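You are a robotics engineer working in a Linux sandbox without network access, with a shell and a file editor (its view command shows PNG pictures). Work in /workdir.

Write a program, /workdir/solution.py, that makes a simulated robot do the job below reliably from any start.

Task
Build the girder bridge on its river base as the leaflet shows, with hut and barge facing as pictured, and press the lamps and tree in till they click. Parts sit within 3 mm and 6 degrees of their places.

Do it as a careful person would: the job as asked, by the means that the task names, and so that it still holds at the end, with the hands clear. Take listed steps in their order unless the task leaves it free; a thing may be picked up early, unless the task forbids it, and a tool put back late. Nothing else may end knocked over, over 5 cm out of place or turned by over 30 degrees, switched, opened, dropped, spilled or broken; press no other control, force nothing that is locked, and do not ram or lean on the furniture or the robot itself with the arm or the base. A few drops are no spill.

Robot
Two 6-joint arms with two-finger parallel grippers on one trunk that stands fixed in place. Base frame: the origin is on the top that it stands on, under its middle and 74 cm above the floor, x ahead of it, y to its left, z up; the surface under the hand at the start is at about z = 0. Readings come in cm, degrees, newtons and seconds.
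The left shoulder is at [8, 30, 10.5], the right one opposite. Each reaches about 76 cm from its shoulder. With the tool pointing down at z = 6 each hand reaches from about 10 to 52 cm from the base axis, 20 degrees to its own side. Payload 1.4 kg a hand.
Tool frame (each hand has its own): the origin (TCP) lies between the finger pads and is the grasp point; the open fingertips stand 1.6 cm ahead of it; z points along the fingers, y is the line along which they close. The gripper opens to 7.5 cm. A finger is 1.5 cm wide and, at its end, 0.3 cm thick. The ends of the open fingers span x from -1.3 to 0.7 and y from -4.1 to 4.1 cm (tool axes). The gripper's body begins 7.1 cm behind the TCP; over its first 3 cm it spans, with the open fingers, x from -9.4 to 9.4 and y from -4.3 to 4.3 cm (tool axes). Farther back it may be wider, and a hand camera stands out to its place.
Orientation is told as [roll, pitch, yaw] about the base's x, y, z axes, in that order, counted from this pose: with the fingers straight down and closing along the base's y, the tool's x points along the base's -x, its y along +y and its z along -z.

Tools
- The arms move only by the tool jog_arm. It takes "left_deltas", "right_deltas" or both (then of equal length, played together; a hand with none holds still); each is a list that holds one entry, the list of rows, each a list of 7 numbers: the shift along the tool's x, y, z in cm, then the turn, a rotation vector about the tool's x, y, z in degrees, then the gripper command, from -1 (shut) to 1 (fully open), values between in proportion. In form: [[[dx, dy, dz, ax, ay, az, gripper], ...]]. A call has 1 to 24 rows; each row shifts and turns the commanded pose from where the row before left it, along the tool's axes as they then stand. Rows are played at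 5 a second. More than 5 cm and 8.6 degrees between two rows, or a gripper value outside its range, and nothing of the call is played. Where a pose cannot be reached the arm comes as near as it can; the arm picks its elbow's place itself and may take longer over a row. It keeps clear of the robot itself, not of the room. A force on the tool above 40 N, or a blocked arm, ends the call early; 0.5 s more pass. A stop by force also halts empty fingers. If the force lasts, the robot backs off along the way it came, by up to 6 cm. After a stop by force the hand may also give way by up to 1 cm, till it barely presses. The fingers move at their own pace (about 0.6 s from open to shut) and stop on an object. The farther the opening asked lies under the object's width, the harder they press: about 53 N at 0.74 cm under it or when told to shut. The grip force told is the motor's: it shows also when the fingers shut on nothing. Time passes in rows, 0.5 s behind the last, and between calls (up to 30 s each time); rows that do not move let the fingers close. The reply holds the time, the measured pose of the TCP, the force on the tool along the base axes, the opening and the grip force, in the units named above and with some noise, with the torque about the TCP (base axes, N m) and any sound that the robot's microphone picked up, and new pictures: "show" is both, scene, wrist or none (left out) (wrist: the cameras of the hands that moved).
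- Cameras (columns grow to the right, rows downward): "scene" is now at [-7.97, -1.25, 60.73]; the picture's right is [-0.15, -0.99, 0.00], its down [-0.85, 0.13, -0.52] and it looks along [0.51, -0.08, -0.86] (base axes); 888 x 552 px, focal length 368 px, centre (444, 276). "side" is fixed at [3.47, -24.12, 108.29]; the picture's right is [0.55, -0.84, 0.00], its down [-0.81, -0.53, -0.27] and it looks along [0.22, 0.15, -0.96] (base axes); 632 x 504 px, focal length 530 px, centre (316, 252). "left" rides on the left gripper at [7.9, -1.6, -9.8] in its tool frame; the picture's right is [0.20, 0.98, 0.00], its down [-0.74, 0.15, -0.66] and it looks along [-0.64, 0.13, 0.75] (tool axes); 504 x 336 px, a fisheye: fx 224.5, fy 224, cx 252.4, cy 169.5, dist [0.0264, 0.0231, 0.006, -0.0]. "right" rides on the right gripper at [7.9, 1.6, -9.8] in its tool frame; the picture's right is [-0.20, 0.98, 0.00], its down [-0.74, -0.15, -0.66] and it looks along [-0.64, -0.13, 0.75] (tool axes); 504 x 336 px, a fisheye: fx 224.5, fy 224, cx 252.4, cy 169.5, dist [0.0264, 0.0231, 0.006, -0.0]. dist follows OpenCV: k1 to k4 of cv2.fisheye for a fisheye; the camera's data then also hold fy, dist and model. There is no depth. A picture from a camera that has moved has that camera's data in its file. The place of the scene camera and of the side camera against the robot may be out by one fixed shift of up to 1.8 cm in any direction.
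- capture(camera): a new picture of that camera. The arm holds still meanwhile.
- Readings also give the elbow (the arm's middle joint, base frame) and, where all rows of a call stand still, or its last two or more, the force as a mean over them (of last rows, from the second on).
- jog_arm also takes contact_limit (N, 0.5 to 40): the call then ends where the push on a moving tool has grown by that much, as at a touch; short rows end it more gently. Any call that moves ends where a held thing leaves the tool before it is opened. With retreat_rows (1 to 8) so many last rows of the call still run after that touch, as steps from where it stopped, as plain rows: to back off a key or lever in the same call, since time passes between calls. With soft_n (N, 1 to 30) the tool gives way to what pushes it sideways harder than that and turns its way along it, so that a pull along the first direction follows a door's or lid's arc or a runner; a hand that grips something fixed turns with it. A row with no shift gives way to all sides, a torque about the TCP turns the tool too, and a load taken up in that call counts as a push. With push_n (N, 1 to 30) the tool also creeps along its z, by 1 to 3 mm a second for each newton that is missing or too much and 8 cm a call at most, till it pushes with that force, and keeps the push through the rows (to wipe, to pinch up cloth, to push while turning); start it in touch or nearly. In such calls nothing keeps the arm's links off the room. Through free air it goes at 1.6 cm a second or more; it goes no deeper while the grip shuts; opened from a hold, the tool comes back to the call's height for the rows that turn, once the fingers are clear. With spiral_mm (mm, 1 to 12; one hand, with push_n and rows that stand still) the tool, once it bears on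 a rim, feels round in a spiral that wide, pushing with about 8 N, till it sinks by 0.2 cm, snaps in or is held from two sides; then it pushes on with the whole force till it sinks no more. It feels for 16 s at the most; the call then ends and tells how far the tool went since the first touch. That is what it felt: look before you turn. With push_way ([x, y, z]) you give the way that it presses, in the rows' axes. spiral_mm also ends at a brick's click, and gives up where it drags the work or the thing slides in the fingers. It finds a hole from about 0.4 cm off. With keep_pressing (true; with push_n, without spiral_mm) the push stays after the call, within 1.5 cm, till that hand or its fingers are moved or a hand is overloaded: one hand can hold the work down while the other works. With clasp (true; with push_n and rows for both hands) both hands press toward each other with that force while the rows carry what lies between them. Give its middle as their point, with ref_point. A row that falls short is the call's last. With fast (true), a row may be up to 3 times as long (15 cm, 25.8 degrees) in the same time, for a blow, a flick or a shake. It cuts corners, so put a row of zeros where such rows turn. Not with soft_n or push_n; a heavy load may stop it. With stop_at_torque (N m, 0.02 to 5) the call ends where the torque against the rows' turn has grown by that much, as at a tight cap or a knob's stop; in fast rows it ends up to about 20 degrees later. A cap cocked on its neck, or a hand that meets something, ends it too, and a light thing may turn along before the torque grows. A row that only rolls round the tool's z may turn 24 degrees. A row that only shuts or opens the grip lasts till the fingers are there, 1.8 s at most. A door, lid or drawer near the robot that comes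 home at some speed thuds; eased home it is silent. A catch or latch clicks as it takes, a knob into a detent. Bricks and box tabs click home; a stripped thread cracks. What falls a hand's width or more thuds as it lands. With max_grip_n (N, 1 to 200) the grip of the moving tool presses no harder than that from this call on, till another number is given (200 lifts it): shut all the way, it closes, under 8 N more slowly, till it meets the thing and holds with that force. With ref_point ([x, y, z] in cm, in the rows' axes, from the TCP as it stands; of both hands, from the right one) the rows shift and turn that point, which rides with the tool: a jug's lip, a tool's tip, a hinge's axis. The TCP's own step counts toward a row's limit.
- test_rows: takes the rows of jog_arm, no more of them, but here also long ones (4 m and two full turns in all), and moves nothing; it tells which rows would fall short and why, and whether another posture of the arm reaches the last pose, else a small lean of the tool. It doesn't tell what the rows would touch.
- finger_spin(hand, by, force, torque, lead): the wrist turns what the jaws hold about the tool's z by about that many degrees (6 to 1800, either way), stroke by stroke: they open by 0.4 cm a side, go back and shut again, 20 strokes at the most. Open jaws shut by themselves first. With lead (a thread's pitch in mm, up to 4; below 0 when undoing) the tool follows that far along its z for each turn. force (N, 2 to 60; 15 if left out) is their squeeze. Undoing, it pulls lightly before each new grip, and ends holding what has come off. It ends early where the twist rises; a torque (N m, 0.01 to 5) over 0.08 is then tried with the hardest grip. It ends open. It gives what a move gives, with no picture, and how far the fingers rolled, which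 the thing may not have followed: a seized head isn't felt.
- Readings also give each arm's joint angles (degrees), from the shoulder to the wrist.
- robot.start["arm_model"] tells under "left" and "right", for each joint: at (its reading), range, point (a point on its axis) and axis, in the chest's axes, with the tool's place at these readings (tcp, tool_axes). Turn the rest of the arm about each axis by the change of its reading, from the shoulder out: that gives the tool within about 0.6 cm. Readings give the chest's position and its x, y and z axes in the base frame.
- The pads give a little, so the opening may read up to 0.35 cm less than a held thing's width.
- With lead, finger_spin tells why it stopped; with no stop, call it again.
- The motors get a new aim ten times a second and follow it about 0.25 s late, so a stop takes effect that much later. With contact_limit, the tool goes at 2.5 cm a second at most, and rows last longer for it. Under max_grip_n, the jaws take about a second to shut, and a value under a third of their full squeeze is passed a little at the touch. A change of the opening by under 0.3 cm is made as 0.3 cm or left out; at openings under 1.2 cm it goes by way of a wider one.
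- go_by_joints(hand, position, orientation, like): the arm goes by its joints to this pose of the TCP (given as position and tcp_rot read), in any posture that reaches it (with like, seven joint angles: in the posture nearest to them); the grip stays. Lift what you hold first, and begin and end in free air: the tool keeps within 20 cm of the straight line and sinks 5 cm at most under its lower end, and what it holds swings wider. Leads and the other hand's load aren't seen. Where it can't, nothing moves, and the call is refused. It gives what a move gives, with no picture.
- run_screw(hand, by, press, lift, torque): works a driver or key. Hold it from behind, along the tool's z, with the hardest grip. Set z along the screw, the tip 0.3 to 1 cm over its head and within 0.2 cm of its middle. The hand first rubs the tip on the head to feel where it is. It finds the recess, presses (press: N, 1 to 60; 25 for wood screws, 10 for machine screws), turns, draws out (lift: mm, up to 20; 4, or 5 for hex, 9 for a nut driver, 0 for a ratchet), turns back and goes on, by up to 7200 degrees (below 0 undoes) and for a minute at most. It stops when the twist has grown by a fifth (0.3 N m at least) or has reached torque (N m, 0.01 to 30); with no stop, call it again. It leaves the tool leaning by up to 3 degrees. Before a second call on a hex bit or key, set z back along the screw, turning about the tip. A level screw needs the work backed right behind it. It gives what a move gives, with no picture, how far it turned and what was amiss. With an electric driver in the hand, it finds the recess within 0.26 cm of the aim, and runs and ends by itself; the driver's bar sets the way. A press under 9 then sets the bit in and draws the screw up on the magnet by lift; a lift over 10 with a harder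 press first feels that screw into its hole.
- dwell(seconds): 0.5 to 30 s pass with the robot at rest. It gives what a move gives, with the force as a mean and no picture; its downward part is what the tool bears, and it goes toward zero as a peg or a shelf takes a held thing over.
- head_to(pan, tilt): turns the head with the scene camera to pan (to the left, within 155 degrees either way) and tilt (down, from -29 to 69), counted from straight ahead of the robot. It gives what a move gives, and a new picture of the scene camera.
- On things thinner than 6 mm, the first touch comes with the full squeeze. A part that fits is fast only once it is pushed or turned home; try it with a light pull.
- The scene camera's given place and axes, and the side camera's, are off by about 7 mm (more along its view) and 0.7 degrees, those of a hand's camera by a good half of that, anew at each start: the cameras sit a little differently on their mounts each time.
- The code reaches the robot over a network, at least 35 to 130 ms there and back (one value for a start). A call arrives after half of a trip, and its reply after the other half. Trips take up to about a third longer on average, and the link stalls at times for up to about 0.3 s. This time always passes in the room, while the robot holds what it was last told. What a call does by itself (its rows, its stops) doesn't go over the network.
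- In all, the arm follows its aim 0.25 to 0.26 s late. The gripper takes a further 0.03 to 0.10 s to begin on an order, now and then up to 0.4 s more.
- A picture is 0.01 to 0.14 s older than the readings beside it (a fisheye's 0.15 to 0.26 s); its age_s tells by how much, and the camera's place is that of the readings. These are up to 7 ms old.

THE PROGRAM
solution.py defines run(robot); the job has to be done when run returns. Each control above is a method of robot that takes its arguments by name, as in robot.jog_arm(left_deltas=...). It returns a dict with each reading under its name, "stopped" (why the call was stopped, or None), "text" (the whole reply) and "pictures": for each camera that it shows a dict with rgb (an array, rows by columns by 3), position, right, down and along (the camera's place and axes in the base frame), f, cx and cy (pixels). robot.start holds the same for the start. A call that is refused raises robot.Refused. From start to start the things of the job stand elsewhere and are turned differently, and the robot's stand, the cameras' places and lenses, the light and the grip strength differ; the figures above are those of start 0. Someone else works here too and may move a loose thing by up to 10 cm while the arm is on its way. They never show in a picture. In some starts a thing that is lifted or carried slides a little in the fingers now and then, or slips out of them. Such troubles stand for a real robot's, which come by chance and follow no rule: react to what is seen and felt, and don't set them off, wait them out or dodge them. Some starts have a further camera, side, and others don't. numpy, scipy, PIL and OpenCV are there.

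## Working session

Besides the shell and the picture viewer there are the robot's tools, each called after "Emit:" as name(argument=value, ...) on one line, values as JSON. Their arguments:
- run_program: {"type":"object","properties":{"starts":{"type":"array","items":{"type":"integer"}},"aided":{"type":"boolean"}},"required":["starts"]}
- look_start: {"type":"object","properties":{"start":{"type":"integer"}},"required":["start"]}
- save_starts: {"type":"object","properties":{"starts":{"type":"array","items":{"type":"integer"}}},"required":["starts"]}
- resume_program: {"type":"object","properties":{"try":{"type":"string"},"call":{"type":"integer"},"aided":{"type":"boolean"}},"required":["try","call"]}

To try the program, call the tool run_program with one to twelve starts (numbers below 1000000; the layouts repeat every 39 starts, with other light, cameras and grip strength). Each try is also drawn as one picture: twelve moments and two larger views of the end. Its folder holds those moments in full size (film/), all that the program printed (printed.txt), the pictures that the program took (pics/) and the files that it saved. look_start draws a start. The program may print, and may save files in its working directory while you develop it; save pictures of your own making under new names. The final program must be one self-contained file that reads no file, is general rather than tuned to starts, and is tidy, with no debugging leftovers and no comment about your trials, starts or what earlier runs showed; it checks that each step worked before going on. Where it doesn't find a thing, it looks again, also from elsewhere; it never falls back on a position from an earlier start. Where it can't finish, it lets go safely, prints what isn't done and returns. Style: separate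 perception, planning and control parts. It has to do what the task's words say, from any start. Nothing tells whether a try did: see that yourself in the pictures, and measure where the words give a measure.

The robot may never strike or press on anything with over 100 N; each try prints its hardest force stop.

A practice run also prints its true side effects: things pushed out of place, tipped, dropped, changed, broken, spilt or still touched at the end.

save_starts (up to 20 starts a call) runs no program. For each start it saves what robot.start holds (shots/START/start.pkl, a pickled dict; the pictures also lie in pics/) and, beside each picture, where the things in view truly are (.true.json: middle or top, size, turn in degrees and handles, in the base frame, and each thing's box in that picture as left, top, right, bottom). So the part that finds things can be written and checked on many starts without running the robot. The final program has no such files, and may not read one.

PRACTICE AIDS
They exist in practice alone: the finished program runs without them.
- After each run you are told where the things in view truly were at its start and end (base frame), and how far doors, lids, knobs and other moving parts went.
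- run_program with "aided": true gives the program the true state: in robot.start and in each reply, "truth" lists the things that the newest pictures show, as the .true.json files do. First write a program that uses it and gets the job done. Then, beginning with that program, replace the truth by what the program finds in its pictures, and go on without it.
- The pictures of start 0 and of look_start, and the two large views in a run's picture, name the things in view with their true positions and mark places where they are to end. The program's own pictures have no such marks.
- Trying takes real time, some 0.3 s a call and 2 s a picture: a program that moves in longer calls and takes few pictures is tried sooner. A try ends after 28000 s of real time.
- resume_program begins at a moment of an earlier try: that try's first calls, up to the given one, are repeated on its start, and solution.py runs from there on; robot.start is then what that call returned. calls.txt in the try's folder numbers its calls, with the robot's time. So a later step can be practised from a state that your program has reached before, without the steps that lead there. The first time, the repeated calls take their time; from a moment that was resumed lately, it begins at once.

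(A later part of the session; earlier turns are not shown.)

```bash
cd /workdir; cat src/j_hand.py
```

```text
class Insertion:
    """Lines a load up over its socket and lowers it home. If it lands on the rim, it is lifted to try a bit aside.

    A girder, which the hand's camera sees edge on, is tried along its slot, and rather inside of it than outside.
    """

    AROUND = np.array([(0, 0), (0, 0), (0.16, 0.16), (-0.16, -0.16), (0.16, -0.16), (-0.16, 0.16)])
    ALONG = np.array([(0.03, 0), (0.06, 0), (0.03, 0.12), (0.03, -0.12), (0.14, 0), (0.03, 0.28), (0.03, -0.28),
                      (-0.08, 0)])

    def __init__(self, rig, arm, wanted, seat):
        self.rig, self.arm, self.part, self.kind = rig, arm, arm.load, arm.load.kind
        self.wanted, self.seat, self.target = wanted, seat, wanted

    def perform(self):
        girder, inward = self.kind in GIRDERS, np.sign(BRIDGE_X - self.wanted[0, 3])
        lower = self.slip_in if girder else self.press_in if self.kind.round else self.push_in
        self.rig.clicked = False
        for aside in self.ALONG * (inward, 1) if girder else self.AROUND:
            self.line_up(aside, self.kind.lift - 0.8, 0.085 if girder else 0.11)
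            if lower(aside):
                self.rig.ease(self.arm)
                return
            self.rig.lift(self.arm, shift(z=self.kind.lift - 0.4) @ self.arm.tool)
        raise Setback(f"the {self.kind.name} does not go in")

    def tool_at(self, aside, height):
        return shift(*aside, height) @ self.target @ inverse(self.arm.hold)

    def measure(self, aside=(0, 0), bent=True):
        """Finds load and socket in one picture, and gives their misfit."""
        world, view = self.rig.world, self.rig.look(self.arm, bent)
        if not refit_held(world, self.arm, view) and not bent:
            raise Setback(f"the {self.kind.name} is not clearly seen in the hand")
        target = seat_offset(world, self.seat, self.wanted, view) @ self.wanted
        self.target = self.kind.nearest_twin(target, self.part.pose) if self.kind.round else target
        return misfit(self.kind, self.part.pose, shift(*aside) @ self.target)

    def line_up(self, aside, height, tolerance):
        """Each correction comes down from above, so that the joints' friction acts as it will in lowering."""
        for _ in range(6):
            self.rig.slide(self.arm, self.tool_at(aside, height + 0.7), self.tool_at(aside, height), pace=0.35)
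            beside, lowest, _ = self.measure(aside, bent=False)
            if beside < tolerance and lowest > self.kind.depth:
                break

    def slip_in(self, aside):
        """Lowers a girder with hardly any push, as that might tip the deck. Tells whether it has gone in."""
        tool = self.tool_at(aside, 0.3)
        for low_enough in (0.66, 0.55):
            self.rig.slide(self.arm, tool, pace=0.2)
            beside, *heights = self.measure(aside)
            if beside > 0.4 or np.mean(heights) > low_enough:
                return False
            tool = shift(z=-max(np.mean(heights), 0.05)) @ self.arm.tool
        return True

    def push_in(self, aside):
        """Lowers a loosely fitting part until it is home or the push grows. Tells whether it has gone in."""
        for share, depth, low_enough in ((1, 0.1, 0.12), (0, 0.12, 0.28), (0, 0.25, 0.28)):
            self.rig.slide(self.arm, self.tool_at(share * aside, -depth), pace=0.25)
            push = self.rig.force(self.arm)[2]
            beside, lowest, highest = self.measure()
            if beside < 0.25 and highest < (0.45 if push > 7 else low_enough):
                return True
            if lowest > 0.5 or push > 12:
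                break
        return False

    def press_in(self, aside):
        """Sets a pin into its hole, and presses it if it is held low and from above. Tells whether it is in."""
        def is_in():
            beside, lowest, _ = self.measure()
            return beside < 0.5 and lowest + 0.015 * self.rig.force(self.arm)[2] < 0.8 * PIN

        self.rig.slide(self.arm, self.tool_at(aside, -0.15), pace=0.25)
        if not (self.rig.clicked or is_in()):
            return False
        if self.arm.tool[2, 2] < -0.8 and self.arm.tool[2, 3] - self.target[2, 3] < 4.8:
            self.rig.press(self.arm)
        else:
            self.rig.slide(self.arm, self.tool_at((0, 0), -0.15), pace=0.25)
        return self.rig.clicked or is_in()


class Handler:
    """Takes parts up and puts them down, and checks each move in the picture of the hand's camera."""

    def __init__(self, rig):
        self.rig, self.world = rig, rig.world

    def take(self, part, stance, giving=None, lifting=True):
        """Grips a part and lifts it, or, with the stance of a giving arm, takes it over in the air."""
        rig, arm = self.rig, stance.arm
        if not giving:
            rig.make_way(arm)
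        rig.travel(arm, arm.joints_for(shift(*stance.away) @ stance.tool), stance.gap)
        above = arm.tool
        try:
            self.close_on(part, stance)
            if lifting and not giving:
                rig.lift(arm, headroom(self.world, arm, shift(z=part.kind.lift) @ arm.tool))
        except Setback:
            arm.load = None
            if not giving:
                part.pose = stance.rest
                part.question()
            rig.grip(arm, stance.gap)
            rig.slide(arm, above)
            raise
        if giving:
            self.let_go(giving)
            rig.park(giving.arm)
        refit_held(self.world, arm, rig.look(arm))

    def close_on(self, part, stance):
        rig, arm = self.rig, stance.arm

        def measured_tool(slide, spin):
            if not refit_resting(self.world, part, rig.look(arm), slide, spin) and not stance.in_air:
                raise Setback(f"the {part.kind.name} is not where it was")
            return part.kind.nearest_twin(part.pose, stance.rest) @ stance.reach

        tool = measured_tool(0.45, 5)
        rig.reach(arm, shift(*0.8 * stance.away) @ tool, tool, tolerance=0.3)
        tool = measured_tool(0.2, 2)
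        rig.reach(arm, tool, tolerance=0.17)
        rig.grip(arm, 0)
        if not -0.58 < arm.gap - stance.width < 0.3:
            raise Setback(f"the fingers have not closed well on the {part.kind.name}")
        miss = untwist(inverse(tool) @ arm.tool) * (1, 0, 1, 0, 1, 0)
        arm.load, part.clarity = part, 0.62
        arm.hold = arm.firm_hold = inverse(stance.grasp @ twist(miss))

    def carry(self, stance, rise):
        """Brings the load to where it is to be left, or so far above. Gives the pose in which it is to be left."""
        rig, arm = self.rig, stance.arm
        wanted = stance.tool @ inverse(stance.grasp)

        def require_planned_grasp():
            slid = stance.grasp @ arm.hold
            tip = apply(stance.grasp, FINGERTIP)
            if distance(apply(slid, tip), tip) > 0.55 or angle_between(slid, np.eye(4)) > 8 * DEG:
                raise Setback(f"the {arm.load.kind.name} has slid in the fingers")

        require_planned_grasp()
        rig.make_way(arm)
        tool = shift(z=rise) @ wanted @ inverse(arm.hold)
        rig.travel(arm, arm.joints_for(headroom(self.world, arm, tool) if rise else tool))
        if not refit_held(self.world, arm, rig.look(arm)) and not stance.in_air:
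            raise Setback(f"the {arm.load.kind.name} is not clearly seen in the hand")
        require_planned_grasp()
        return wanted

    def put(self, stance, seat=None):
        """Leaves the load on the ground, in a slot or in its seat."""
        rig, arm = self.rig, stance.arm
        part = arm.load
        wanted = self.carry(stance, part.kind.lift)
        above = arm.tool
        try:
            if seat or part.kind in GIRDERS:
                Insertion(rig, arm, wanted, seat).perform()
            else:
                tool = wanted @ inverse(arm.hold)
                rig.slide(arm, shift(z=0.8) @ tool, still=0)
                rig.slide(arm, shift(z=-0.15) @ tool, pace=0.25)
        except Setback:
            if arm.gap > 0.12:
                rig.lift(arm, above)
            raise
        self.leave(stance)

    def press_home(self, part, stance):
        """Presses anew a part that stands in its hole. It is not drawn out, as the river base might come along."""
        self.take(part, stance, lifting=False)
        self.rig.press(stance.arm)
        self.leave(stance)

    def leave(self, stance):
        stance.arm.load.pose, stance.arm.load.clarity = stance.rest, 0.0
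        self.let_go(stance)

    def let_go(self, stance):
        stance.arm.load = None
        self.rig.grip(stance.arm, stance.gap)
        self.rig.slide(stance.arm, shift(*stance.away) @ stance.arm.tool, pace=0.7)

    def release(self, arm):
        """Lowers the load by feel on to free ground, however it lies in the fingers, and lets it go."""
        rig, part, tools = self.rig, arm.load, plan_release(self.world, arm)
        if tools is None:
            raise Setback(f"there is no room to put the {part.kind.name} down")
        rig.make_way(arm)
        rig.travel(arm, arm.joints_for(tools[0]))
        rig.slide(arm, tools[1], pace=0.3, contact_limit=9)
        arm.load, part.pose = None, part.kind.settled(part.pose)
        part.question()
        rig.grip(arm, WIDEST)
        rig.slide(arm, tools[0])
```

```bash
cd /workdir; cat src/e_track.py; cat src/d_view.py
```

```text
LANDMARKS = Group([(shape, np.eye(4)) for shape in (BASE, RACKS, BOARD)])

SEEN, SEEN_IN_HAND = 0.34, 0.28


def carried(doubt, pose, into):
    """A covariance given in the axes of one pose, in the axes of another."""
    carry = adjoint(inverse(into) @ pose)
    return carry @ doubt @ carry.T


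def blur_levels(view, doubt, pose, radius):
    """The scales, coarse to fine, at which edges must be sought for a body whose pose has this covariance."""
    reach = math.sqrt(np.trace(doubt[:3, :3]) + radius ** 2 * np.trace(doubt[3:, 3:]) / 3)
    pixels = reach / np.linalg.norm(pose[:3, 3] - view.eye) * view.focal[0]
    return (5, 3, 1.7, 1, 1) if pixels > 11 else (3, 1.7, 1, 1) if pixels > 6 else (1.7, 1, 1)


def fit_landmarks(world, view):
    """Fits base, racks and board; the result is the identity if the view's pose is right. None if they don't show."""
    sights = [(view, world.bodies([shape for shape, _ in LANDMARKS.members]))]
    rough = math.sqrt(np.trace(view.doubt[3:, 3:]) + np.trace(view.doubt[:3, :3]) / 600) * view.focal[0] > 3.5
    fits = [Fit(LANDMARKS, np.eye(4), carried(2 * view.doubt, view.pose, np.eye(4)), sights,
                (5, 3, 1.7, 1, 1) if rough else (2, 1, 1), most=520) for _ in range(3 if rough else 1)]
    best = max(fits, key=lambda fit: fit.quality)
    return best if best.quality > 0.42 and best.support > 120 else None


def scene_view(world, picture):
    """The view for a picture of the head's camera, or None. The first one that shows the kit places the robot."""
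    view, first = View(picture), world.head is None
    told = view.pose
    if first:
        kit = find_kit(view)
        if kit is None:
            return None
        world.place_robot(inverse(kit))
    view.pose, view.doubt = (world.stand @ told, doubt_of(1.4, 0.9)) if first else (world.head @ told, doubt_of(0.3, 0.4))
    fit = fit_landmarks(world, view)
    if fit:
        view.pose, view.doubt = inverse(fit.pose) @ view.pose, doubt_of(0.1, 0.15)
        world.head = view.pose @ inverse(told)
        if first:
            yaw = turn(2, untwist(world.head)[5])
            world.place_robot(shift(*(view.eye - apply(yaw, told[:3, 3]))[:2]) @ yaw)
    return None if world.head is None else view


def wrist_view(world, arm, picture, bent=False):
    """The view for a picture of a hand's camera. Unless a push bends the arm, it improves the model of its errors."""
    view = View(picture)
    if not arm.finger_sightings:
        arm.told_mount = inverse(arm.told_tool(arm.joints)) @ view.pose
    arm.joints = arm.told_joints(view.pose @ inverse(arm.told_mount))
    view.pose, view.doubt = arm.tool @ arm.mount, arm.camera_doubt()
    if arm.load:
        arm.load.pose = arm.tool @ arm.hold
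    elif len(arm.finger_sightings) < 10:
        fingers = Group([(shape, inverse(arm.tool) @ pose) for shape, pose in arm.bodies() if shape in FINGERS])
        doubt = carried(2 * arm.covariance[Arm.MOUNT, Arm.MOUNT] + doubt_of(0.05, 0.1), view.pose, arm.tool)
        fit = Fit(fingers, arm.tool, doubt, [(view, world.bodies(FINGERS))], (4, 2, 1, 1))
        if fit.quality > 0.5:
            seen = inverse(fit.pose) @ view.pose
            arm.learn_mount(seen, adjoint(seen).T @ fit.information @ adjoint(seen))
            view.pose, view.doubt = arm.tool @ arm.mount, arm.camera_doubt()
    view.doubt = view.doubt + bent * doubt_of(0.12, 0.6)
    fit = fit_landmarks(world, view)
    if fit:
        seen = inverse(fit.pose) @ view.pose
        if not bent:
            arm.learn_camera(seen, adjoint(seen).T @ fit.information @ adjoint(seen))
        view.pose, view.doubt = arm.tool @ arm.mount, carried(2 * fit.covariance, np.eye(4), seen)
        view.kit, view.anchored = view.pose @ inverse(seen), True
        if arm.load:
            arm.load.pose = arm.tool @ arm.hold
    return view


def slots_for(kind):
    return RACK_SLOTS if kind in GIRDERS else HOLDER_HOLES + BASE_HOLES if kind.round else []


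def expect_resting(world, part, view, slide, spin):
    """The pose in which a view should show a part that is to be gripped, and the covariance of that pose."""
    kind, guess = part.kind, view.kit @ part.pose
    for slot in slots_for(kind):
        if lies_at(kind, part.pose, slot, 0.8, 14) and not world.holder(part):
            return (seat_offset(world, None, slot, view) @ kind.nearest_twin(slot, part.pose),
                    doubt_of((0.08, 0.08, 0.05), (3, 3, 3) if kind.round else (5, 0.4, 0.8)))
    level = any(abs(guess[2, :3] @ (rest @ twin)[2, :3]) > 0.998 for rest in kind.rests for twin in kind.symmetries)
    rise, tip = (slide, spin) if world.holder(part) else (0.1, 1.5) if level else (0.2, 3.0)
    return guess, carried(doubt_of((slide, slide, rise), (tip, tip, spin)), shift(*part.centre), guess)


def refit_resting(world, part, view, slide=0.4, spin=5.0):
    """Measures anew a part that rests near its known pose, or is in the other hand. Tells whether it was seen."""
    guess, doubt = expect_resting(world, part, view, slide, spin)
    fit = fit_part(part.kind, guess, doubt + carried(view.doubt, view.pose, guess), view, world.bodies([part]), 2)
    if fit.lit_quality < SEEN:
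        return False
    part.pose, part.slack = fit.pose, min(part.slack, 0.2)
    if holder := world.holder(part):
        holder.hold = inverse(holder.tool) @ fit.pose
    return True


def fit_part(kind, guess, doubt, view, others, tries=1, most=420, start=None):
    if kind.round:
        doubt = doubt * np.outer(*[(1, 1, 1, 1, 1, 0.01)] * 2)
    levels = blur_levels(view, doubt, guess, kind.shape.radius)
    fits = [Fit(kind.shape, guess, doubt, [(view, others)], levels, start, most) for _ in range(tries)]
    return max(fits, key=lambda fit: fit.quality)


def refit_held(world, arm, view):
    """Measures how the part sits in the fingers. Tells whether it was seen.

    It is taken to have slid only if that suits the picture clearly better. The more is asked, the larger the slide
    is and the less a picture tells of it: along the line of sight, or of a girder, which is seen edge on.
    """
    part, guess, bodies = arm.load, arm.tool @ arm.firm_hold, world.bodies([arm.load])
    girder, sight = part.kind in GIRDERS, FINGERTIP - arm.mount[:3, 3]
    tip = arm.tool @ shift(*FINGERTIP) @ turn(1, math.atan2(sight[0], sight[2]))  # z along the line of sight
    loose = 0.4 if girder else 1.0

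    def fit(across, along, sink, swing, wobble, tries, start=None):
        doubt = doubt_of((across, 0.05 * loose, along), (wobble * loose, swing, wobble * loose))
        doubt = carried(doubt, tip, guess) + carried(doubt_of((0, 0, sink), 0), np.eye(4), guess)
        return fit_part(part.kind, guess, doubt, view, bodies, tries, start=start)

    best = fit(0.1, 0.04, 0, 2, 1, 1, arm.tool @ arm.hold)
    for margin, *freedom in ((0.05, 0.12, 0.05, 0.4, 3, 1, 2), (0.08, 0.4, 0.3, 0, 9, 1, 2),
                             (0.12, 1.0, 1.0, 0, 22, 1, 5), (0.12, 0.4, 0.3, 0, 12, 10, 4)):
        if best.quality < part.clarity - margin:
            slid = fit(*freedom)
            way = unit((inverse(tip) @ slid.pose @ inverse(guess) @ tip)[:3, 3])
            gain = 0.15 if abs(way[2]) > 0.92 else 0.12 if girder else margin
            if slid.quality > best.quality + gain and slid.lit_quality > SEEN + 0.6 * margin:
                best, arm.firm_hold = slid, inverse(arm.tool) @ slid.pose
    if best.lit_quality < SEEN_IN_HAND:
        return False
    part.pose, part.clarity, arm.hold = best.pose, max(best.quality, 0.5), inverse(arm.tool) @ best.pose
    return True


def seat_offset(world, seat, pose, view):
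    """How what carries a part in this pose, in a seat, slot or hole, lies against the plan in this view.

    If the parts right under a seat don't show well, all that has been built so far serves instead.
    """
    hosts = [world.seated(host) for host in seat.hosts] if seat else []
    ground = BASE if pose[1, 3] < BASE.high[1] else RACKS
    built = [BASE, *(part for part in world.parts if part.seat)]
    guess = view.kit @ pose
    doubt = carried(view.doubt, view.pose, guess) + doubt_of((0.08, 0.08, 0.03), (0.2, 0.2, 0.8))
    for things in (hosts, built) if hosts else ([ground],):
        members = [(thing, np.eye(4)) if thing is ground else (thing.kind.shape, thing.pose) for thing in things]
        carriers = Group([(shape, inverse(pose) @ place) for shape, place in members])
        fit = Fit(carriers, guess, doubt, [(view, world.bodies(things))], (1.5, 1, 1))
        if fit.support > 40 and fit.lit_quality > (0.26 if fit.support > 300 else 0.42):
            return fit.pose @ inverse(pose)
    return view.kit


def misfit(kind, pose, target):
    """How far a part's foot is beside its place, and how far its lowest and highest corner are above it."""
    foot = kind.shape.points[kind.shape.points[:, 2] < 0.01]
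    offsets = apply(kind.nearest_twin(pose, target), foot) - apply(target, foot)
    return np.abs(offsets[:, :2]).max(), offsets[:, 2].min(), offsets[:, 2].max()


def lies_at(kind, pose, target, tolerance, degrees=6):
    return (distance(apply(pose, kind.shape.centre), apply(target, kind.shape.centre)) < tolerance
            and angle_between(kind.nearest_twin(pose, target), target) < degrees * DEG)


def is_seated(world, part, seat, view):
    """Whether a view shows a part to sit in its seat, and the right way round."""
    kind, target = part.kind, seat_offset(world, seat, seat.pose, view) @ seat.pose
    fit = fit_part(kind, target, doubt_of(0.2, 2.5), view, world.bodies([part]), 2)
    if fit.lit_quality < SEEN + 0.03 or not lies_at(kind, fit.pose, target, 0.28):
        return False
    if len(kind.symmetries) > 1:
        return True
    patch = Patch.around(world, view, apply(target, kind.shape.centre), [part])
    right, wrong = (Sighting(patch, kind, pose, 0.4).score for pose in (fit.pose, target @ turn(2, math.pi)))
    return wrong < (0.85 if kind is HUT else 1) * right
# ======================================================================================================
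# Perception
# ======================================================================================================

class View:
    """One picture with its lens and the pose from which it was taken."""

    OPPONENT = np.array([[0.58, 0.58, 0.58], [1.2, -1.2, 0.0], [0.7, 0.7, -1.4]], np.float32)

    def __init__(self, picture):
        self.rgb = np.asarray(picture["rgb"], np.uint8)
        self.size = np.array(self.rgb.shape[1::-1])
        self.focal = np.array([picture["f"], picture.get("fy", picture["f"])], float)
        self.middle = np.array([picture["cx"], picture["cy"]], float) - 0.5
        self.fisheye = picture.get("model") == "fisheye"
        self.angles = np.linspace(0, 1.5, 1500)
        if self.fisheye:
            self.radii = self.angles * np.polyval([*picture["dist"][3::-1], 1], self.angles ** 2)
        else:
            self.radii = np.tan(self.angles)
        left, _, right = np.linalg.svd(np.array([picture["right"], picture["down"], picture["along"]], float).T)
        self.pose, self.doubt = frame(left @ right, picture["position"]), doubt_of(1.2, 0.8)
        self.kit, self.anchored = np.eye(4), False

    @property
    def eye(self):
        return self.pose[:3, 3]

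    def project(self, points):
        local = (points - self.eye) @ self.pose[:3, :3]
        off_axis = np.hypot(local[..., 0], local[..., 1]) + 1e-9
        radius = np.interp(np.arctan2(off_axis, local[..., 2]), self.angles, self.radii)
        return local[..., :2] * (radius / off_axis)[..., None] * self.focal + self.middle

    def rays(self, pixels):
        flat = (pixels - self.middle) / self.focal
        radius = np.hypot(flat[..., 0], flat[..., 1]) + 1e-9
        angle = np.interp(radius, self.radii, self.angles)
        local = np.concatenate([flat * (np.sin(angle) / radius)[..., None], np.cos(angle)[..., None]], axis=-1)
        return local @ self.pose[:3, :3].T

    def covers(self, pixels, margin=3.0):
        inside = np.all((pixels > margin) & (pixels < self.size - 1 - margin), axis=-1)
        if self.fisheye:
            inside &= np.linalg.norm(pixels - self.middle, axis=-1) < self.size[0] / 2 - margin
        return inside

    def sample(self, pixels, blur=0.0):
        image = self.rgb.astype(np.float32)
        if blur > 0:
            image = cv2.GaussianBlur(image, (0, 0), blur)
        return cv2.remap(image, pixels.astype(np.float32), None, cv2.INTER_CUBIC, borderMode=cv2.BORDER_REPLICATE)


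def shade(paint, upward):
    """The colour that a paint is expected to have on a face of that slope."""
    light = np.clip(upward, 0, 1)[..., None] ** 0.8
    return COLOURS[paint, 0] * light + COLOURS[paint, 1] * (1 - light)


class Edges:
    """The visible edges of one body in one view, and how well the picture matches each at offsets across it."""

    TAPS, REACH = 10, 16
    SMOOTH = cv2.getGaussianKernel(7, 1.35).T.astype(np.float32)

    def __init__(self, view, shape, pose, others, coarseness=1.0, most=420):
        self.step = 0.5 * coarseness
        bodies = shape.bodies(pose) + others
        self.members = len(bodies) - len(others)
        local, along = self._spread(view, shape, pose, bodies, coarseness, most)
        self.count = len(local)
        if not self.count:
            return
        pixels = view.project(apply(pose, local))
        tangent = unit(view.project(apply(pose, local + 0.01 * along)) - pixels)
        normal = np.stack([-tangent[:, 1], tangent[:, 0]], axis=1)
        expected, usable = self._expect(view, bodies, pixels, normal)
        self.count = int(usable.sum())
        if not self.count:
            return
        self.source, self.share = self.source[usable], self.share[usable]
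        local, self.pixels, self.normal = local[usable], pixels[usable], normal[usable]
        self.match = self._compare(view, expected[usable], tangent[usable], coarseness)
        moved = view.project(apply(pose, local[:, None] + 0.01 * np.eye(3))) - self.pixels[:, None]
        slope = np.einsum("nij,nj->ni", moved, self.normal) / 0.01
        self.jacobian = np.hstack([slope, np.cross(local, slope)])
        self.weight = 1 / (1 + np.bincount(self.source)[self.source] / 14)

    def _spread(self, view, shape, pose, bodies, coarseness, most):
        """Points evenly spread over the edges that the camera can see."""
        sight = apply(inverse(pose), view.eye) - shape.edges.mean(axis=1)
        facing = np.einsum("nij,nj->ni", shape.edge_normals, sight) >= 0
        sharp = np.einsum("ni,ni->n", shape.edge_normals[:, 0], shape.edge_normals[:, 1]) < 0.8
        along = shape.edges[:, 1] - shape.edges[:, 0]
        length = np.linalg.norm(np.cross(along, sight), axis=1) / np.sum(sight ** 2, axis=1) * view.focal[0]
        length = np.minimum(length, 900) * (facing.any(axis=1) & (sharp | ~facing.all(axis=1)))
        counts = np.floor(length / (3.0 * coarseness) + 0.4).astype(int)
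        source = np.repeat(np.arange(len(counts)), counts)
        share = (np.arange(len(source)) - (np.cumsum(counts) - counts)[source] + 0.5) / counts[source]
        local = shape.edges[source, 0] + share[:, None] * along[source]
        points = apply(pose, local)
        keep = np.flatnonzero(view.covers(view.project(points), 3 * coarseness))
        sight = points[keep] - view.eye
        distance = np.linalg.norm(sight, axis=1)
        keep = keep[cast(bodies, view.eye, sight / distance[:, None])[0] * (distance - 0.03) < 1]
        self.thinning = max(len(keep) / most, 1)
        if len(keep) > most:
            keep = keep[np.linspace(0, len(keep) - 1, most).astype(int)]
        self.source, self.share = source[keep], share[keep]
        return local[keep], unit(along[source[keep]])

    def _expect(self, view, bodies, pixels, normal):
        """The colour steps that the body's own edges should make along a short line across each point."""
        across = (np.arange(self.TAPS) - (self.TAPS - 1) / 2) * self.step
        rays = view.rays(pixels[:, None] + across[:, None] * normal[:, None]).reshape(-1, 3)
        nearness, owner, paint, facing = cast(bodies, view.eye, rays)
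        nearness, owner, paint, upward = (a.reshape(-1, self.TAPS) for a in (nearness, owner, paint, facing[:, 2]))
        own = (owner >= 0) & (owner < self.members)
        steps = np.diff(shade(paint, upward) @ View.OPPONENT.T, axis=1)
        distance = 1 / (nearness + 1e-6) - 0.25 * own
        steps *= np.where(distance[:, 1:] < distance[:, :-1], own[:, 1:], own[:, :-1])[..., None]
        usable = np.linalg.norm(steps[:, self.TAPS // 2 - 1], axis=1) > 22
        padded = np.pad(steps, ((0, 0), (1, 1), (0, 0))).astype(np.float32)
        return cv2.filter2D(padded, -1, self.SMOOTH, borderType=cv2.BORDER_CONSTANT), usable

    def _compare(self, view, expected, tangent, coarseness):
        """The match at each offset. A step between other colours, as shadows make them, counts for less."""
        width = expected.shape[1]
        half = self.REACH + (width + 1) // 2
        across = (np.arange(2 * half) - half + 0.5) * self.step
        lines = self.pixels[:, None] + across[:, None] * self.normal[:, None]
        sideways = np.array([-1.0, 0, 1.0])[:, None, None, None] * coarseness * tangent[:, None]
        colours = view.sample((lines + sideways).reshape(-1, 2 * half, 2), 0.55 * math.sqrt(coarseness ** 2 - 1))
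        colours = colours.reshape(3, -1, 2 * half, 3).mean(axis=0)
        self.light = np.clip((colours[:, half - 6:half + 6].max(axis=(1, 2)) - 20) / 60, 0.15, 1)
        steps = np.diff(colours @ View.OPPONENT.T, axis=1)
        taper = np.hanning(width + 4)[2:-2].astype(np.float32)
        windows = np.lib.stride_tricks.sliding_window_view
        product = np.einsum("nocw,nwc->no", windows(steps, width, axis=1), expected * taper[:, None])
        seen = windows(np.sum(steps ** 2, axis=2), width, axis=1) @ taper
        wanted = (np.sum(expected ** 2, axis=2) @ taper)[:, None]
        as_painted = np.maximum(product / np.sqrt(wanted * (seen + 25 + 0.05 * wanted)), 0) ** 2
        bump = np.pad(self.SMOOTH[0], 2)
        any_step = np.sum((windows(steps, width, axis=1) @ (bump * taper)) ** 2, axis=2) / (bump ** 2 @ taper)
        return as_painted + 0.6 * np.maximum(any_step / (seen + 25) - as_painted, 0)

    def score(self, twists, blur):
        """How well the picture agrees with each of many small moves of the body."""
        table = cv2.GaussianBlur(self.match, (0, 1), blur) * (1 + blur / 2.5) ** 0.8 if blur else self.match
        table = np.pad(table, ((0, 0), (1, 1)), constant_values=0.1)
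        offsets = (twists @ self.jacobian.T / self.step + self.REACH + 1.5).astype(int)
        return table.ravel()[np.clip(offsets, 0, table.shape[1] - 1) + np.arange(self.count) * table.shape[1]] @ self.weight

    def peaks(self, move):
        """For each point: the offset in pixels of the nearest matching edge, and how far it is to be trusted."""
        aim = self.jacobian @ move / self.step + self.REACH
        before, here, after = self.match[:, :-2], self.match[:, 1:-1], self.match[:, 2:]
        bend = np.minimum(before + after - 2 * here, -1e-6)
        place = np.arange(1, 2 * self.REACH) + np.clip((before - after) / (2 * bend), -1, 1)
        trust = ((here >= before) & (here > after)) * here / (1 + ((place - aim[:, None]) / 1.8) ** 2) ** 2
        rows, best = np.arange(self.count), trust.argmax(axis=1)
        return (place[rows, best] - self.REACH) * self.step, trust[rows, best]


class Fit:
    """A body's pose fitted to its edges in some views, starting from a guess and that guess's covariance.

    sights are (view, other bodies) pairs. The result has pose, information (what the pictures alone tell,
    in the body's axes), covariance, support (the number of edge points), quality (0 to 1), and lit_quality,
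    in which edges that lie in the dark count for little.
    """

    PIXEL_NOISE = 0.5

    def __init__(self, shape, guess, doubt, sights, levels=(1.0, 1.0), start=None, most=420):
        self.pose = guess if start is None else start
        self.information, self.covariance = np.zeros((6, 6)), doubt
        stiffness = np.linalg.inv(doubt)
        for number, level in enumerate(levels):
            found = [Edges(view, shape, self.pose, others, level, most) for view, others in sights]
            self.edges = [edges for edges in found if edges.count]
            self.support = sum(edges.count * edges.thinning for edges in self.edges)
            if self.support < 6:
                self.quality = self.lit_quality = 0.0
                continue
            home = untwist(inverse(self.pose) @ guess)
            searching = number == 0 or level != levels[number - 1]
            move = self._search(home, doubt * 0.3 ** number, stiffness) if searching else np.zeros(6)
            self.pose = self.pose @ twist(self._settle(move, home, stiffness))

    def _search(self, home, doubt, stiffness):
        """A narrowing random search for the move that suits the pictures best."""
        mean, spread = np.zeros(6), doubt
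        for blur in (3.0, 2.2, 1.5, 1.0, 0.6):
            moves = mean + RANDOM.standard_normal((260, 6)) @ np.linalg.cholesky(spread).T
            moves[0], moves[1] = mean, 0
            scores = sum(edges.score(moves, blur) for edges in self.edges)
            scores -= 0.25 * np.sum((moves - home) @ stiffness * (moves - home), axis=1)
            best = moves[np.argsort(-scores)[:16]]
            mean = best[:5].mean(axis=0)
            spread = (best - mean).T @ (best - mean) / len(best) + 0.02 * spread
        return best[0]

    def _settle(self, move, home, stiffness):
        """Robust least squares on the nearest matching edges."""
        for _ in range(5):
            information, pull, trusts = np.zeros((6, 6)), np.zeros(6), []
            for edges in self.edges:
                offsets, trust = edges.peaks(move)
                weighted = edges.jacobian.T * (trust * edges.weight / (2 * edges.step * self.PIXEL_NOISE) ** 2)
                information, pull = information + weighted @ edges.jacobian, pull + weighted @ offsets
                trusts.append([trust, edges.weight, edges.light])
            self.covariance = np.linalg.inv(information + stiffness)
            move = self.covariance @ (pull + stiffness @ home)
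        trust, weight, light = np.hstack(trusts)
        self.quality, self.lit_quality = np.average(trust, weights=weight), np.average(trust, weights=weight * light)
        self.information = information
        return move
```

```bash
cd /workdir; cat src/h_rig.py src/i_survey.py src/k_build.py src/c_world.py
```

```text
# ======================================================================================================
# Control
# ======================================================================================================

class Setback(Exception):
    """A step has not gone as planned, so the builder has to look and plan again."""


def told_tool(reply, hand):
    roll, pitch, yaw = np.array(reply[f"{hand}_tcp_rot"]) * DEG
    return shift(*reply[f"{hand}_position"]) @ turn(2, yaw) @ turn(1, pitch) @ turn(0, roll) @ turn(1, math.pi)


def within_reach(arm, joints):
    if arm.leeway(joints).min() < -12 * DEG:
        raise Setback("a pose is out of reach")
    return arm.feasible(joints)


class Rig:
    """Moves the robot, and keeps the world's arms in step with its readings."""

    GIVE = np.array([0.045, 0.045, 0.028])  # cm by which a command is shifted to take off a newton

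    def __init__(self, robot):
        self.robot = robot
        self.world = World([Arm(hand, inverse(told_tool(robot.start, hand)) @ View(robot.start["pictures"][hand]).pose)
                            for hand in HANDS])
        self.openings, self.clicked = dict.fromkeys(self.world.arms, WIDEST), False
        self.read(robot.start)

    def read(self, reply):
        self.reply = self.listen(reply)
        for arm in self.world.arms:
            arm.joints, arm.gap = arm.told_joints(told_tool(reply, arm.hand)), reply[f"{arm.hand}_finger_gap"]
            if arm.load:
                arm.load.pose = arm.tool @ arm.hold

    def listen(self, reply):
        for sound in re.findall("snap|click|pop", " ".join(re.findall("heard:.*", reply.get("text", "")))):
            self.clicked = sound != "pop"
        return reply

    def force(self, arm):
        """The force on the tool, in the kit's axes."""
        force = self.reply.get(f"{arm.hand}_mean force", self.reply[f"{arm.hand}_ft_force"])
        return arm.stand[:3, :3] @ force

    def play(self, arm, joints=(), still=0, **options):
        """Passes through the joint angles, one row each, and rests for some rows. Tells why it stopped, if it did."""
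        poses = arm.told_tool(np.vstack([arm.joints, *joints]))
        steps = [untwist(step) for step in inverse(poses[:-1]) @ poses[1:]] + [np.zeros(6)] * still
        rows = [[*step[:3].tolist(), *(step[3:] / DEG).tolist(), 2 * float(self.openings[arm]) / WIDEST - 1]
                for step in steps]
        for start in range(0, len(rows), 24):
            try:
                self.read(self.robot.jog_arm(**{f"{arm.hand}_deltas": [rows[start:start + 24]]}, **options))
            except self.robot.Refused as refusal:
                raise Setback(str(refusal)) from refusal
            if arm.load and arm.gap < 0.12:
                raise Setback(f"the {arm.load.kind.name} has left the fingers")
            trouble = self.reply["stopped"] or ("out of reach" if "out of reach" in self.reply["text"] else None)
            if trouble:
                return trouble
        return None

    def grip(self, arm, opening):
        if abs(opening - self.openings[arm]) > 0.05:
            self.openings[arm] = opening
            self.play(arm, still=2)

    def slide(self, arm, *tools, pace=1.0, still=2, **options):
        """Takes the tool through some poses on straight lines, at so many cm a row."""
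        poses = [arm.tool]
        for tool in tools:
            start, step = poses[-1], untwist(inverse(poses[-1]) @ tool)
            rows = math.ceil(max(np.linalg.norm(step[:3]) / pace, np.linalg.norm(step[3:]) / (4 * DEG), 1))
            poses += [start @ twist(step * row / rows) for row in range(1, rows + 1)]
        joints = arm.joints_for(np.array(poses))
        joints = joints[1:] + arm.joints - joints[0]
        return self.play(arm, within_reach(arm, joints), still, **options)

    def reach(self, arm, *tools, tolerance):
        """Slides, and then makes up for what the soft joints have left of the way."""
        for way in (tools, tools[-1:], tools[-1:]):
            if distance(arm.tool[:3, 3], tools[-1][:3, 3]) > tolerance:
                stopped = self.slide(arm, *way, pace=0.8)
                if stopped or np.linalg.norm(self.force(arm)) > 14:
                    raise Setback(stopped or "the hand has met something")

    def lift(self, arm, tool):
        if self.slide(arm, shift(z=1) @ arm.tool, tool, pace=0.5, contact_limit=15):
            raise Setback(f"the {arm.load.kind.name} does not come up")

    def press(self, arm):
        """Presses the load down harder and harder, until it clicks or the push goes astray, and eases off again."""
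        for newtons in (15, 22, 29):
            self.play(arm, still=10, push_n=newtons, push_way=(-arm.tool[2, :3]).tolist())
            if self.clicked or np.linalg.norm(self.force(arm)[:2]) > 9:
                break
        self.ease(arm, UP)

    def ease(self, arm, axes=1):
        """Takes back what push there is on the tool, along all axes or only some."""
        for _ in range(9):
            force = axes * self.force(arm)
            if np.linalg.norm(force) > 6.5:
                self.slide(arm, shift(*self.GIVE * force) @ arm.tool, pace=0.25, still=3)

    def travel(self, arm, goal, opening=None):
        """Takes the arm to some joint angles on a free way. An empty hand arrives with the given opening."""
        if opening and opening < arm.gap and not arm.load:
            self.grip(arm, opening)
        path = Way(self.world, arm, within_reach(arm, goal)).shortest(5 if arm.load else 1)
        if path is None:
            raise Setback("there is no free way")
        self.follow(arm, path)
        if opening and not arm.load:
            self.grip(arm, opening)

    def follow(self, arm, path):
        for number, joints in enumerate(path, 1):
            poses = arm.told_tool(np.linspace(arm.joints, joints, 12))
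            effort = max(joint_distance(arm.joints, joints) / 6, angle_between(poses[1:], poses[:-1]).max() / DEG)
            rows = int((1.7 if arm.load else 1) * (effort + 2 * effort ** 0.5) + 1)
            shares = (1 - np.cos(np.linspace(0, math.pi, rows + 1)[1:, None])) / 2
            stopped = self.play(arm, arm.joints + shares * (joints - arm.joints), 2 * (number == len(path)), fast=True)
            if stopped:
                raise Setback(stopped)

    def unfold(self, arm):
        """Draws the hand up and in, and parks the arm. That needs no knowledge of the room."""
        self.follow(arm, [np.array([arm.joints[0], *TUCKED[0], 0]), arm.parked])

    def park(self, arm):
        if joint_distance(arm.joints, arm.parked) > 3:
            self.travel(arm, arm.parked)

    def make_way(self, arm):
        for other in self.world.arms:
            if other is not arm:
                self.park(other)

    def gaze(self, pan, tilt=57):
        self.read(self.robot.head_to(pan=float(pan), tilt=tilt))
        return scene_view(self.world, self.reply["pictures"]["scene"])

    def look(self, arm, bent=False):
        reply = self.listen(self.robot.capture(camera=arm.hand))
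        return wrist_view(self.world, arm, reply["pictures"][arm.hand], bent)


class Surveyor:
    """Finds the kit and its parts with the cameras of head and hands."""

    CLOSE = 34

    def __init__(self, rig):
        self.rig, self.world, self.pan, self.clutter = rig, rig.world, 0.0, []

    def get_bearings(self):
        """Finds the river base, and shows it to each hand from three sides, from which the arm's errors are learned."""
        rig, world = self.rig, self.world
        for arm in world.arms:
            rig.unfold(arm)
        pan = rig.reply["head pan, tilt"][0]
        if not any(rig.gaze(pan + more, tilt) for tilt in (57, 45) for more in (0, 25, -25, 50, -50)):
            raise Setback("the river base is not to be seen")
        self.pan = 0.7 * math.atan2(*inverse(world.stand)[1::-1, 3]) / DEG
        for arm in world.arms:
            target, eyes = np.array([-3, np.clip((arm.stand @ arm.foot)[1, 3], -8, 8), 3]), []
            while len(arm.sightings) < 3 and len(eyes) < 7:
                view = self.look_at(target, unlike=eyes, arms=[arm], nearest=24)
                eyes.append(view.eye if view else target)

    def look_at(self, target, without=(), unlike=(), arms=None, nearest=19):
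        """A view of a point from whichever hand gets a good one most easily; None if neither does."""
        rig, world = self.rig, self.world
        options = [(cost + 0.5 * (joint_distance(arm.joints, arm.parked) < 3), arm, joints) for arm in arms or world.arms
                   for cost, joints in itertools.islice(plan_views(world, arm, target, nearest, without, unlike), 0, 9, 4)]
        for _, arm, joints in sorted(options, key=lambda option: option[0]):
            try:
                rig.make_way(arm)
                rig.travel(arm, joints, WIDEST)
                return rig.look(arm)
            except Setback:
                continue
        return None

    def update(self):
        """Sees whether the loose parts are still where they were, and finds those that are not."""
        if self.world.loose():
            audit(self.world, self.rig.gaze(self.pan))
        self.take_stock()

    def inspect(self, part, seat, view=None):
        """A view that shows a part in its seat: the given one, or a close one from one of three sides; else None.

        The hut is looked at from the front, as it looks the same either way round from above and from its gables.
        """
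        centre = apply(seat.pose, seat.kind.shape.centre)
        eyes = list(centre + [(0, 0, 1), (0, 1, 1), (0, -1, 1), (1, 0, 1)]) if seat.kind is HUT else []
        for number in range(4):
            if number:
                view = self.look_at(centre, [part], eyes, nearest=17)
            if view and is_seated(self.world, part, seat, view):
                return view
            eyes += [view.eye] if view else []
        return None

    def review(self):
        """Puts in doubt those of the uppermost loose-fitting parts that are no longer seen in their seats."""
        view = None
        for part in filter(None, (self.world.seated(seat) for seat in SEATS if seat.kind in (*GIRDERS, BARGE, HUT))):
            still_good = view and distance(view.eye, part.centre) < 27 and visible_share(self.world, part, view) > 0.6
            view = self.inspect(part, part.seat, view if still_good else None)
            if not view:
                part.question()

    def take_stock(self):
        """Looks until all parts are sure, or all places have been seen."""
        world, search, hint = self.world, None, None
        while world.missing():
            doubtful = sorted(world.doubtful(), key=lambda part: (part.kind in world.missing()) + part.clarity)
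            if doubtful:
                hint = doubtful[-1].centre if hint is None and not world.wary else hint
                self.examine(doubtful[-1])
                continue
            search = search or self.search(hint)
            if not next(search, False):
                break
        world.parts, world.wary = [part for part in world.parts if part.sure], False

    def examine(self, part):
        """Looks closely at a doubtful part, and settles what it and others near it are, if the view is enough for that."""
        world = self.world
        view = self.look_at(part.centre, [part], [seen.eye for seen in part.views])
        if view is None:
            world.parts.remove(part)
            return
        for other in sorted(world.doubtful(), key=lambda other: distance(other.centre, view.eye)):
            if other is part or (not other.views and distance(other.centre, view.eye) < self.CLOSE
                                 and visible_share(world, other, view) > 0.8):
                trust, lead = appraise(world, other, view)
                looks = min(len(other.views), 4) - 1
                if trust > (0.59, 0.53, 0.49, 0.45)[looks] and lead > (1.2, 1.1, 1.05, 1)[looks]:
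                    other.sure, other.slack = True, 0.3
                elif trust < (0.33, 0.39, 0.43, 1)[looks] and other is part:
                    world.parts.remove(part)
                    self.clutter.append(part.centre)

    def search(self, hint):
        """Adds doubtful parts from one picture after another: from the head, then of the ground that is least known."""
        rig, world = self.rig, self.world
        rig.make_way(None)
        world.wary = True
        places = lattice(np.arange(TABLE.low[0] + 2, TABLE.high[0] - 2, 2.5), np.arange(CABLES_Y - 8, TABLE.high[1], 2.5), [1.2])
        places[:, 2] += ground_height(*places.T[:2])
        room = Space(world.obstacles([*world.arms, World.LOW_AIR])).room_at(places, 1)
        reach = np.min([distance(places, (arm.stand @ arm.foot)[:3, 3]) for arm in world.arms], axis=0)
        places = places[(room > 0.9) & (reach < 66) & (apply(inverse(world.stand), places)[:, 0] > -4)]
        unseen = np.ones(len(places)) if hint is None else 1 + 20 * np.exp(-(distance(places, hint) / 14) ** 2)
        neighbours = np.exp(-(distance(places[:, None], places) / 7) ** 2)
        for number, pan in enumerate([0, None, 6, None, 30, -30] + [None] * 23):
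            if pan is not None:
                rig.make_way(None)
                view, farthest, left = rig.gaze(self.pan + pan), 200, 0.8 if number else 0.1
            else:
                best = np.argmax(unseen * (neighbours @ unseen))
                unseen *= 1 - 0.8 * neighbours[best] ** 4
                view, farthest, left = self.look_at(places[best], nearest=27), 42, 0.03
            if view:
                ranges = distance(places, view.eye)
                clear = cast(world.bodies(), view.eye, unit(places - view.eye))[0] * ranges < 1
                unseen[clear & (ranges < farthest) & view.covers(view.project(places), 25)] *= left
                discover(world, view, farthest, () if view.fisheye else self.clutter)
                yield True
class Builder:
    """Fills the seats in the leaflet's order, and goes on from whatever a setback has left."""

    TRIES_PER_SEAT, TIME_LIMIT = 12, 6000

    def __init__(self, robot):
        self.rig = Rig(robot)
        self.world, self.surveyor, self.handler = self.rig.world, Surveyor(self.rig), Handler(self.rig)
        self.shunned, self.tries, self.unseen = [], dict.fromkeys(SEATS, 0), 0

    def build(self):
        self.surveyor.get_bearings()
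        self.fill_seats()
        if not self.held_part():
            self.surveyor.review()
            self.fill_seats()

    def fill_seats(self):
        while (seat := self.next_seat()) and self.rig.reply["time_s"] < self.TIME_LIMIT:
            self.tries[seat] += 1
            try:
                self.fill(seat)
            except Setback as setback:
                print(f"{seat.name}: {setback}")

    def next_seat(self):
        return next((seat for seat in SEATS if not self.world.seated(seat) and self.tries[seat] < self.TRIES_PER_SEAT
                     and all(self.world.seated(host) for host in seat.hosts)), None)

    def held_part(self):
        """The part that a hand still holds, if any. One that has left the fingers is put in doubt."""
        for arm in self.world.arms:
            if arm.load:
                part, arm.load = arm.load, None
                self.rig.play(arm, still=2)
                if arm.gap > 0.12:
                    arm.load = part
                    self.unseen = 0 if refit_held(self.world, arm, self.rig.look(arm)) else self.unseen + 1
                    return part
                part.pose = part.kind.settled(part.pose)
                part.question()
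        self.unseen = 0
        return None

    def fill(self, seat):
        """Brings a part to the seat, or does what has to be done first."""
        world, held = self.world, self.held_part()
        if held:
            return self.go_on_with(held, seat)
        self.surveyor.update()
        parts = world.loose(seat.kind)
        for part in in_the_way(world, seat):
            if part not in parts:
                return self.execute(plan_setting_aside(world, part, self.shunned, [seat.pose[:3, 3]]))
            if part.kind.round and lies_at(part.kind, part.pose, seat.pose, 0.9, 14):
                return self.press_home(part, seat)
            if lies_at(part.kind, part.pose, seat.pose, 0.6) and self.surveyor.inspect(part, seat):
                return part.settle_in(seat)
            parts = [part]
        transfer = plan_transfer(world, seat, parts, self.shunned)
        if transfer:
            return self.execute(transfer, seat)
        self.tries[seat] += 1 if parts else 3
        if not parts:
            raise Setback("the part is not to be found")
        return self.make_room(seat, parts)

    def make_room(self, seat, parts):
        """Picks up a part that lies awkwardly in whatever way it can, or else moves what crowds the parts or the seat."""
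        for part in parts:
            if part.pose[2, 2] < 0.97 and (stance := self.fresh_grip(part)):
                return self.handler.take(part, stance)
        clearing = plan_clearing(self.world, [seat.pose[:3, 3], *(part.centre for part in parts)], parts, self.shunned)
        for part in parts:
            part.question()
        return self.execute(clearing)

    def go_on_with(self, held, seat):
        """Brings a part that is in a hand to the seat if it can, or else puts it down."""
        if self.unseen < 2:
            transfer = held.kind is seat.kind and plan_transfer(self.world, seat, [held], self.shunned)
            if transfer:
                return self.execute(transfer, seat)
            transfer = plan_setting_aside(self.world, held, self.shunned)
            if transfer:
                return self.execute(transfer)
        return self.handler.release(self.world.holder(held))

    def execute(self, transfer, seat=None):
        if not transfer:
            raise Setback("there is no way to bring the part there")
        part, giving = transfer.part, None
        for number, stance in enumerate(transfer.chain):
            try:
                if number % 2 == 0:
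                    if stance:
                        self.handler.take(part, stance, giving)
                    giving = None
                elif stance.in_air:
                    self.handler.carry(stance, 0)
                    giving = stance
                else:
                    final = seat if stance is transfer.chain[-1] else None
                    self.handler.put(stance, final)
                    self.confirm(part, final, self.rig.look(stance.arm))
            except Setback:
                self.shunned.append((stance.arm, stance.tool))
                raise

    def fresh_grip(self, part):
        """A stance for gripping a part where it is, if possible unlike the earlier ones; None if there is none."""
        stance = plan_grip(self.world, part, self.shunned)
        self.shunned += [(stance.arm, stance.tool)] if stance else []
        return stance

    def press_home(self, part, seat):
        part.pose = seat.pose
        stance = self.fresh_grip(part)
        if not stance:
            return self.make_room(seat, [part])
        self.handler.press_home(part, stance)
        return self.confirm(part, seat, self.rig.look(stance.arm))

    def confirm(self, part, seat, view):
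        """Checks that a part that has been let go rests where it should. Lamps and tree must also have clicked."""
        if seat and (self.rig.clicked if part.kind.round else self.surveyor.inspect(part, seat, view)):
            part.settle_in(seat)
        elif (seat and not part.kind.round) or not refit_resting(self.world, part, view):
            part.question()
            raise Setback(f"the {part.kind.name} does not rest where it was put")

    def withdraw(self):
        """Puts down what is still in a hand, and parks both arms."""
        for _ in range(3):
            try:
                held = self.held_part()
                if held:
                    self.handler.release(self.world.holder(held))
                return self.rig.make_way(None)
            except Setback as setback:
                print(f"withdrawing: {setback}")


def run(robot):
    builder = Builder(robot)
    try:
        builder.build()
    except Setback as setback:
        print(f"Stopped: {setback}")
    builder.withdraw()
    undone = [seat.name for seat in SEATS if not builder.world.seated(seat)]
    print("Not done: " + ", ".join(undone) if undone else "The bridge is built.")

class Part:
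    """A part that has been sighted. It is sure once a close look has confirmed it.

    slack is how far off its pose may be, seat where it has been built in, clarity how well the head's camera last
    saw it, and views are the close looks that it has had while in doubt.
    """

    def __init__(self, kind, pose):
        self.kind, self.pose, self.clarity = kind, pose, 0.0
        self.question()

    def question(self):
        self.sure, self.slack, self.seat, self.views = False, 1.0, None, []

    def settle_in(self, seat):
        self.pose, self.seat, self.slack = seat.pose, seat, 0.05

    @property
    def centre(self):
        return apply(self.pose, self.kind.shape.centre)


class World:
    """All that is known of the room.

    stand is the robot's base frame, and head what turns the told pose of the head's camera into its true one.
    While parts are sought (wary), all the air just above the table counts as taken.
    """

    LOW_AIR = casing((300, 300, (0, 10)))

    def __init__(self, arms):
        self.arms, self.parts, self.wary = arms, [], True
        self.stand, self.head = np.eye(4), None

    def place_robot(self, stand):
        self.stand = stand
        for arm in self.arms:
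            arm.stand = stand

    def fixtures(self):
        trunk = self.stand @ shift(*np.mean([arm.errors[:2] for arm in self.arms], axis=0))
        return (BENCH + [(shape, trunk @ pose) for shape, pose in TRUNK]
                + [(ARM_FOOT, self.stand @ shift(*arm.foot[:2, 3] + arm.errors[:2])) for arm in self.arms])

    def bodies(self, without=()):
        """Everything that shows in pictures, but for the given arms, parts and shapes."""
        return ([body for arm in self.arms if arm not in without for body in arm.bodies() if body[0] not in without]
                + [(part.kind.shape, part.pose) for part in self.parts if part not in without]
                + [body for body in self.fixtures() if body[0] not in without])

    def obstacles(self, without=(), parked=False):
        """Everything that an arm can run into, as (shape, pose, padding), with the arms as they are or parked."""
        return ([(*body, 0.0) for body in self.fixtures() + [(self.LOW_AIR, np.eye(4))] * self.wary if body[0] not in without]
                + [(*body, 0.5) for arm in self.arms if arm not in without
                   for body in arm.bodies(arm.parked if parked else None)]
                + [(part.kind.shape, part.pose, part.slack) for part in self.parts if part not in without])

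    def loose(self, kind=None):
        return [part for part in self.parts if part.sure and part.seat is None and kind in (None, part.kind)]

    def doubtful(self):
        return [part for part in self.parts if not part.sure]

    def seated(self, seat):
        return next((part for part in self.parts if part.seat is seat), None)

    def holder(self, part):
        return next((arm for arm in self.arms if arm.load is part), None)

    def vacant(self, slot, but_for=()):
        return all(distance(part.pose[:3, 3], slot[:3, 3]) > 1.8 for part in self.parts if part not in but_for)

    def missing(self, besides=()):
        """The kinds of which the bridge needs more than the sure parts and some others."""
        found = [part.kind for part in self.parts if part.sure or part in besides]
        return [kind for kind in KINDS if found.count(kind) < sum(seat.kind is kind for seat in SEATS)]
```

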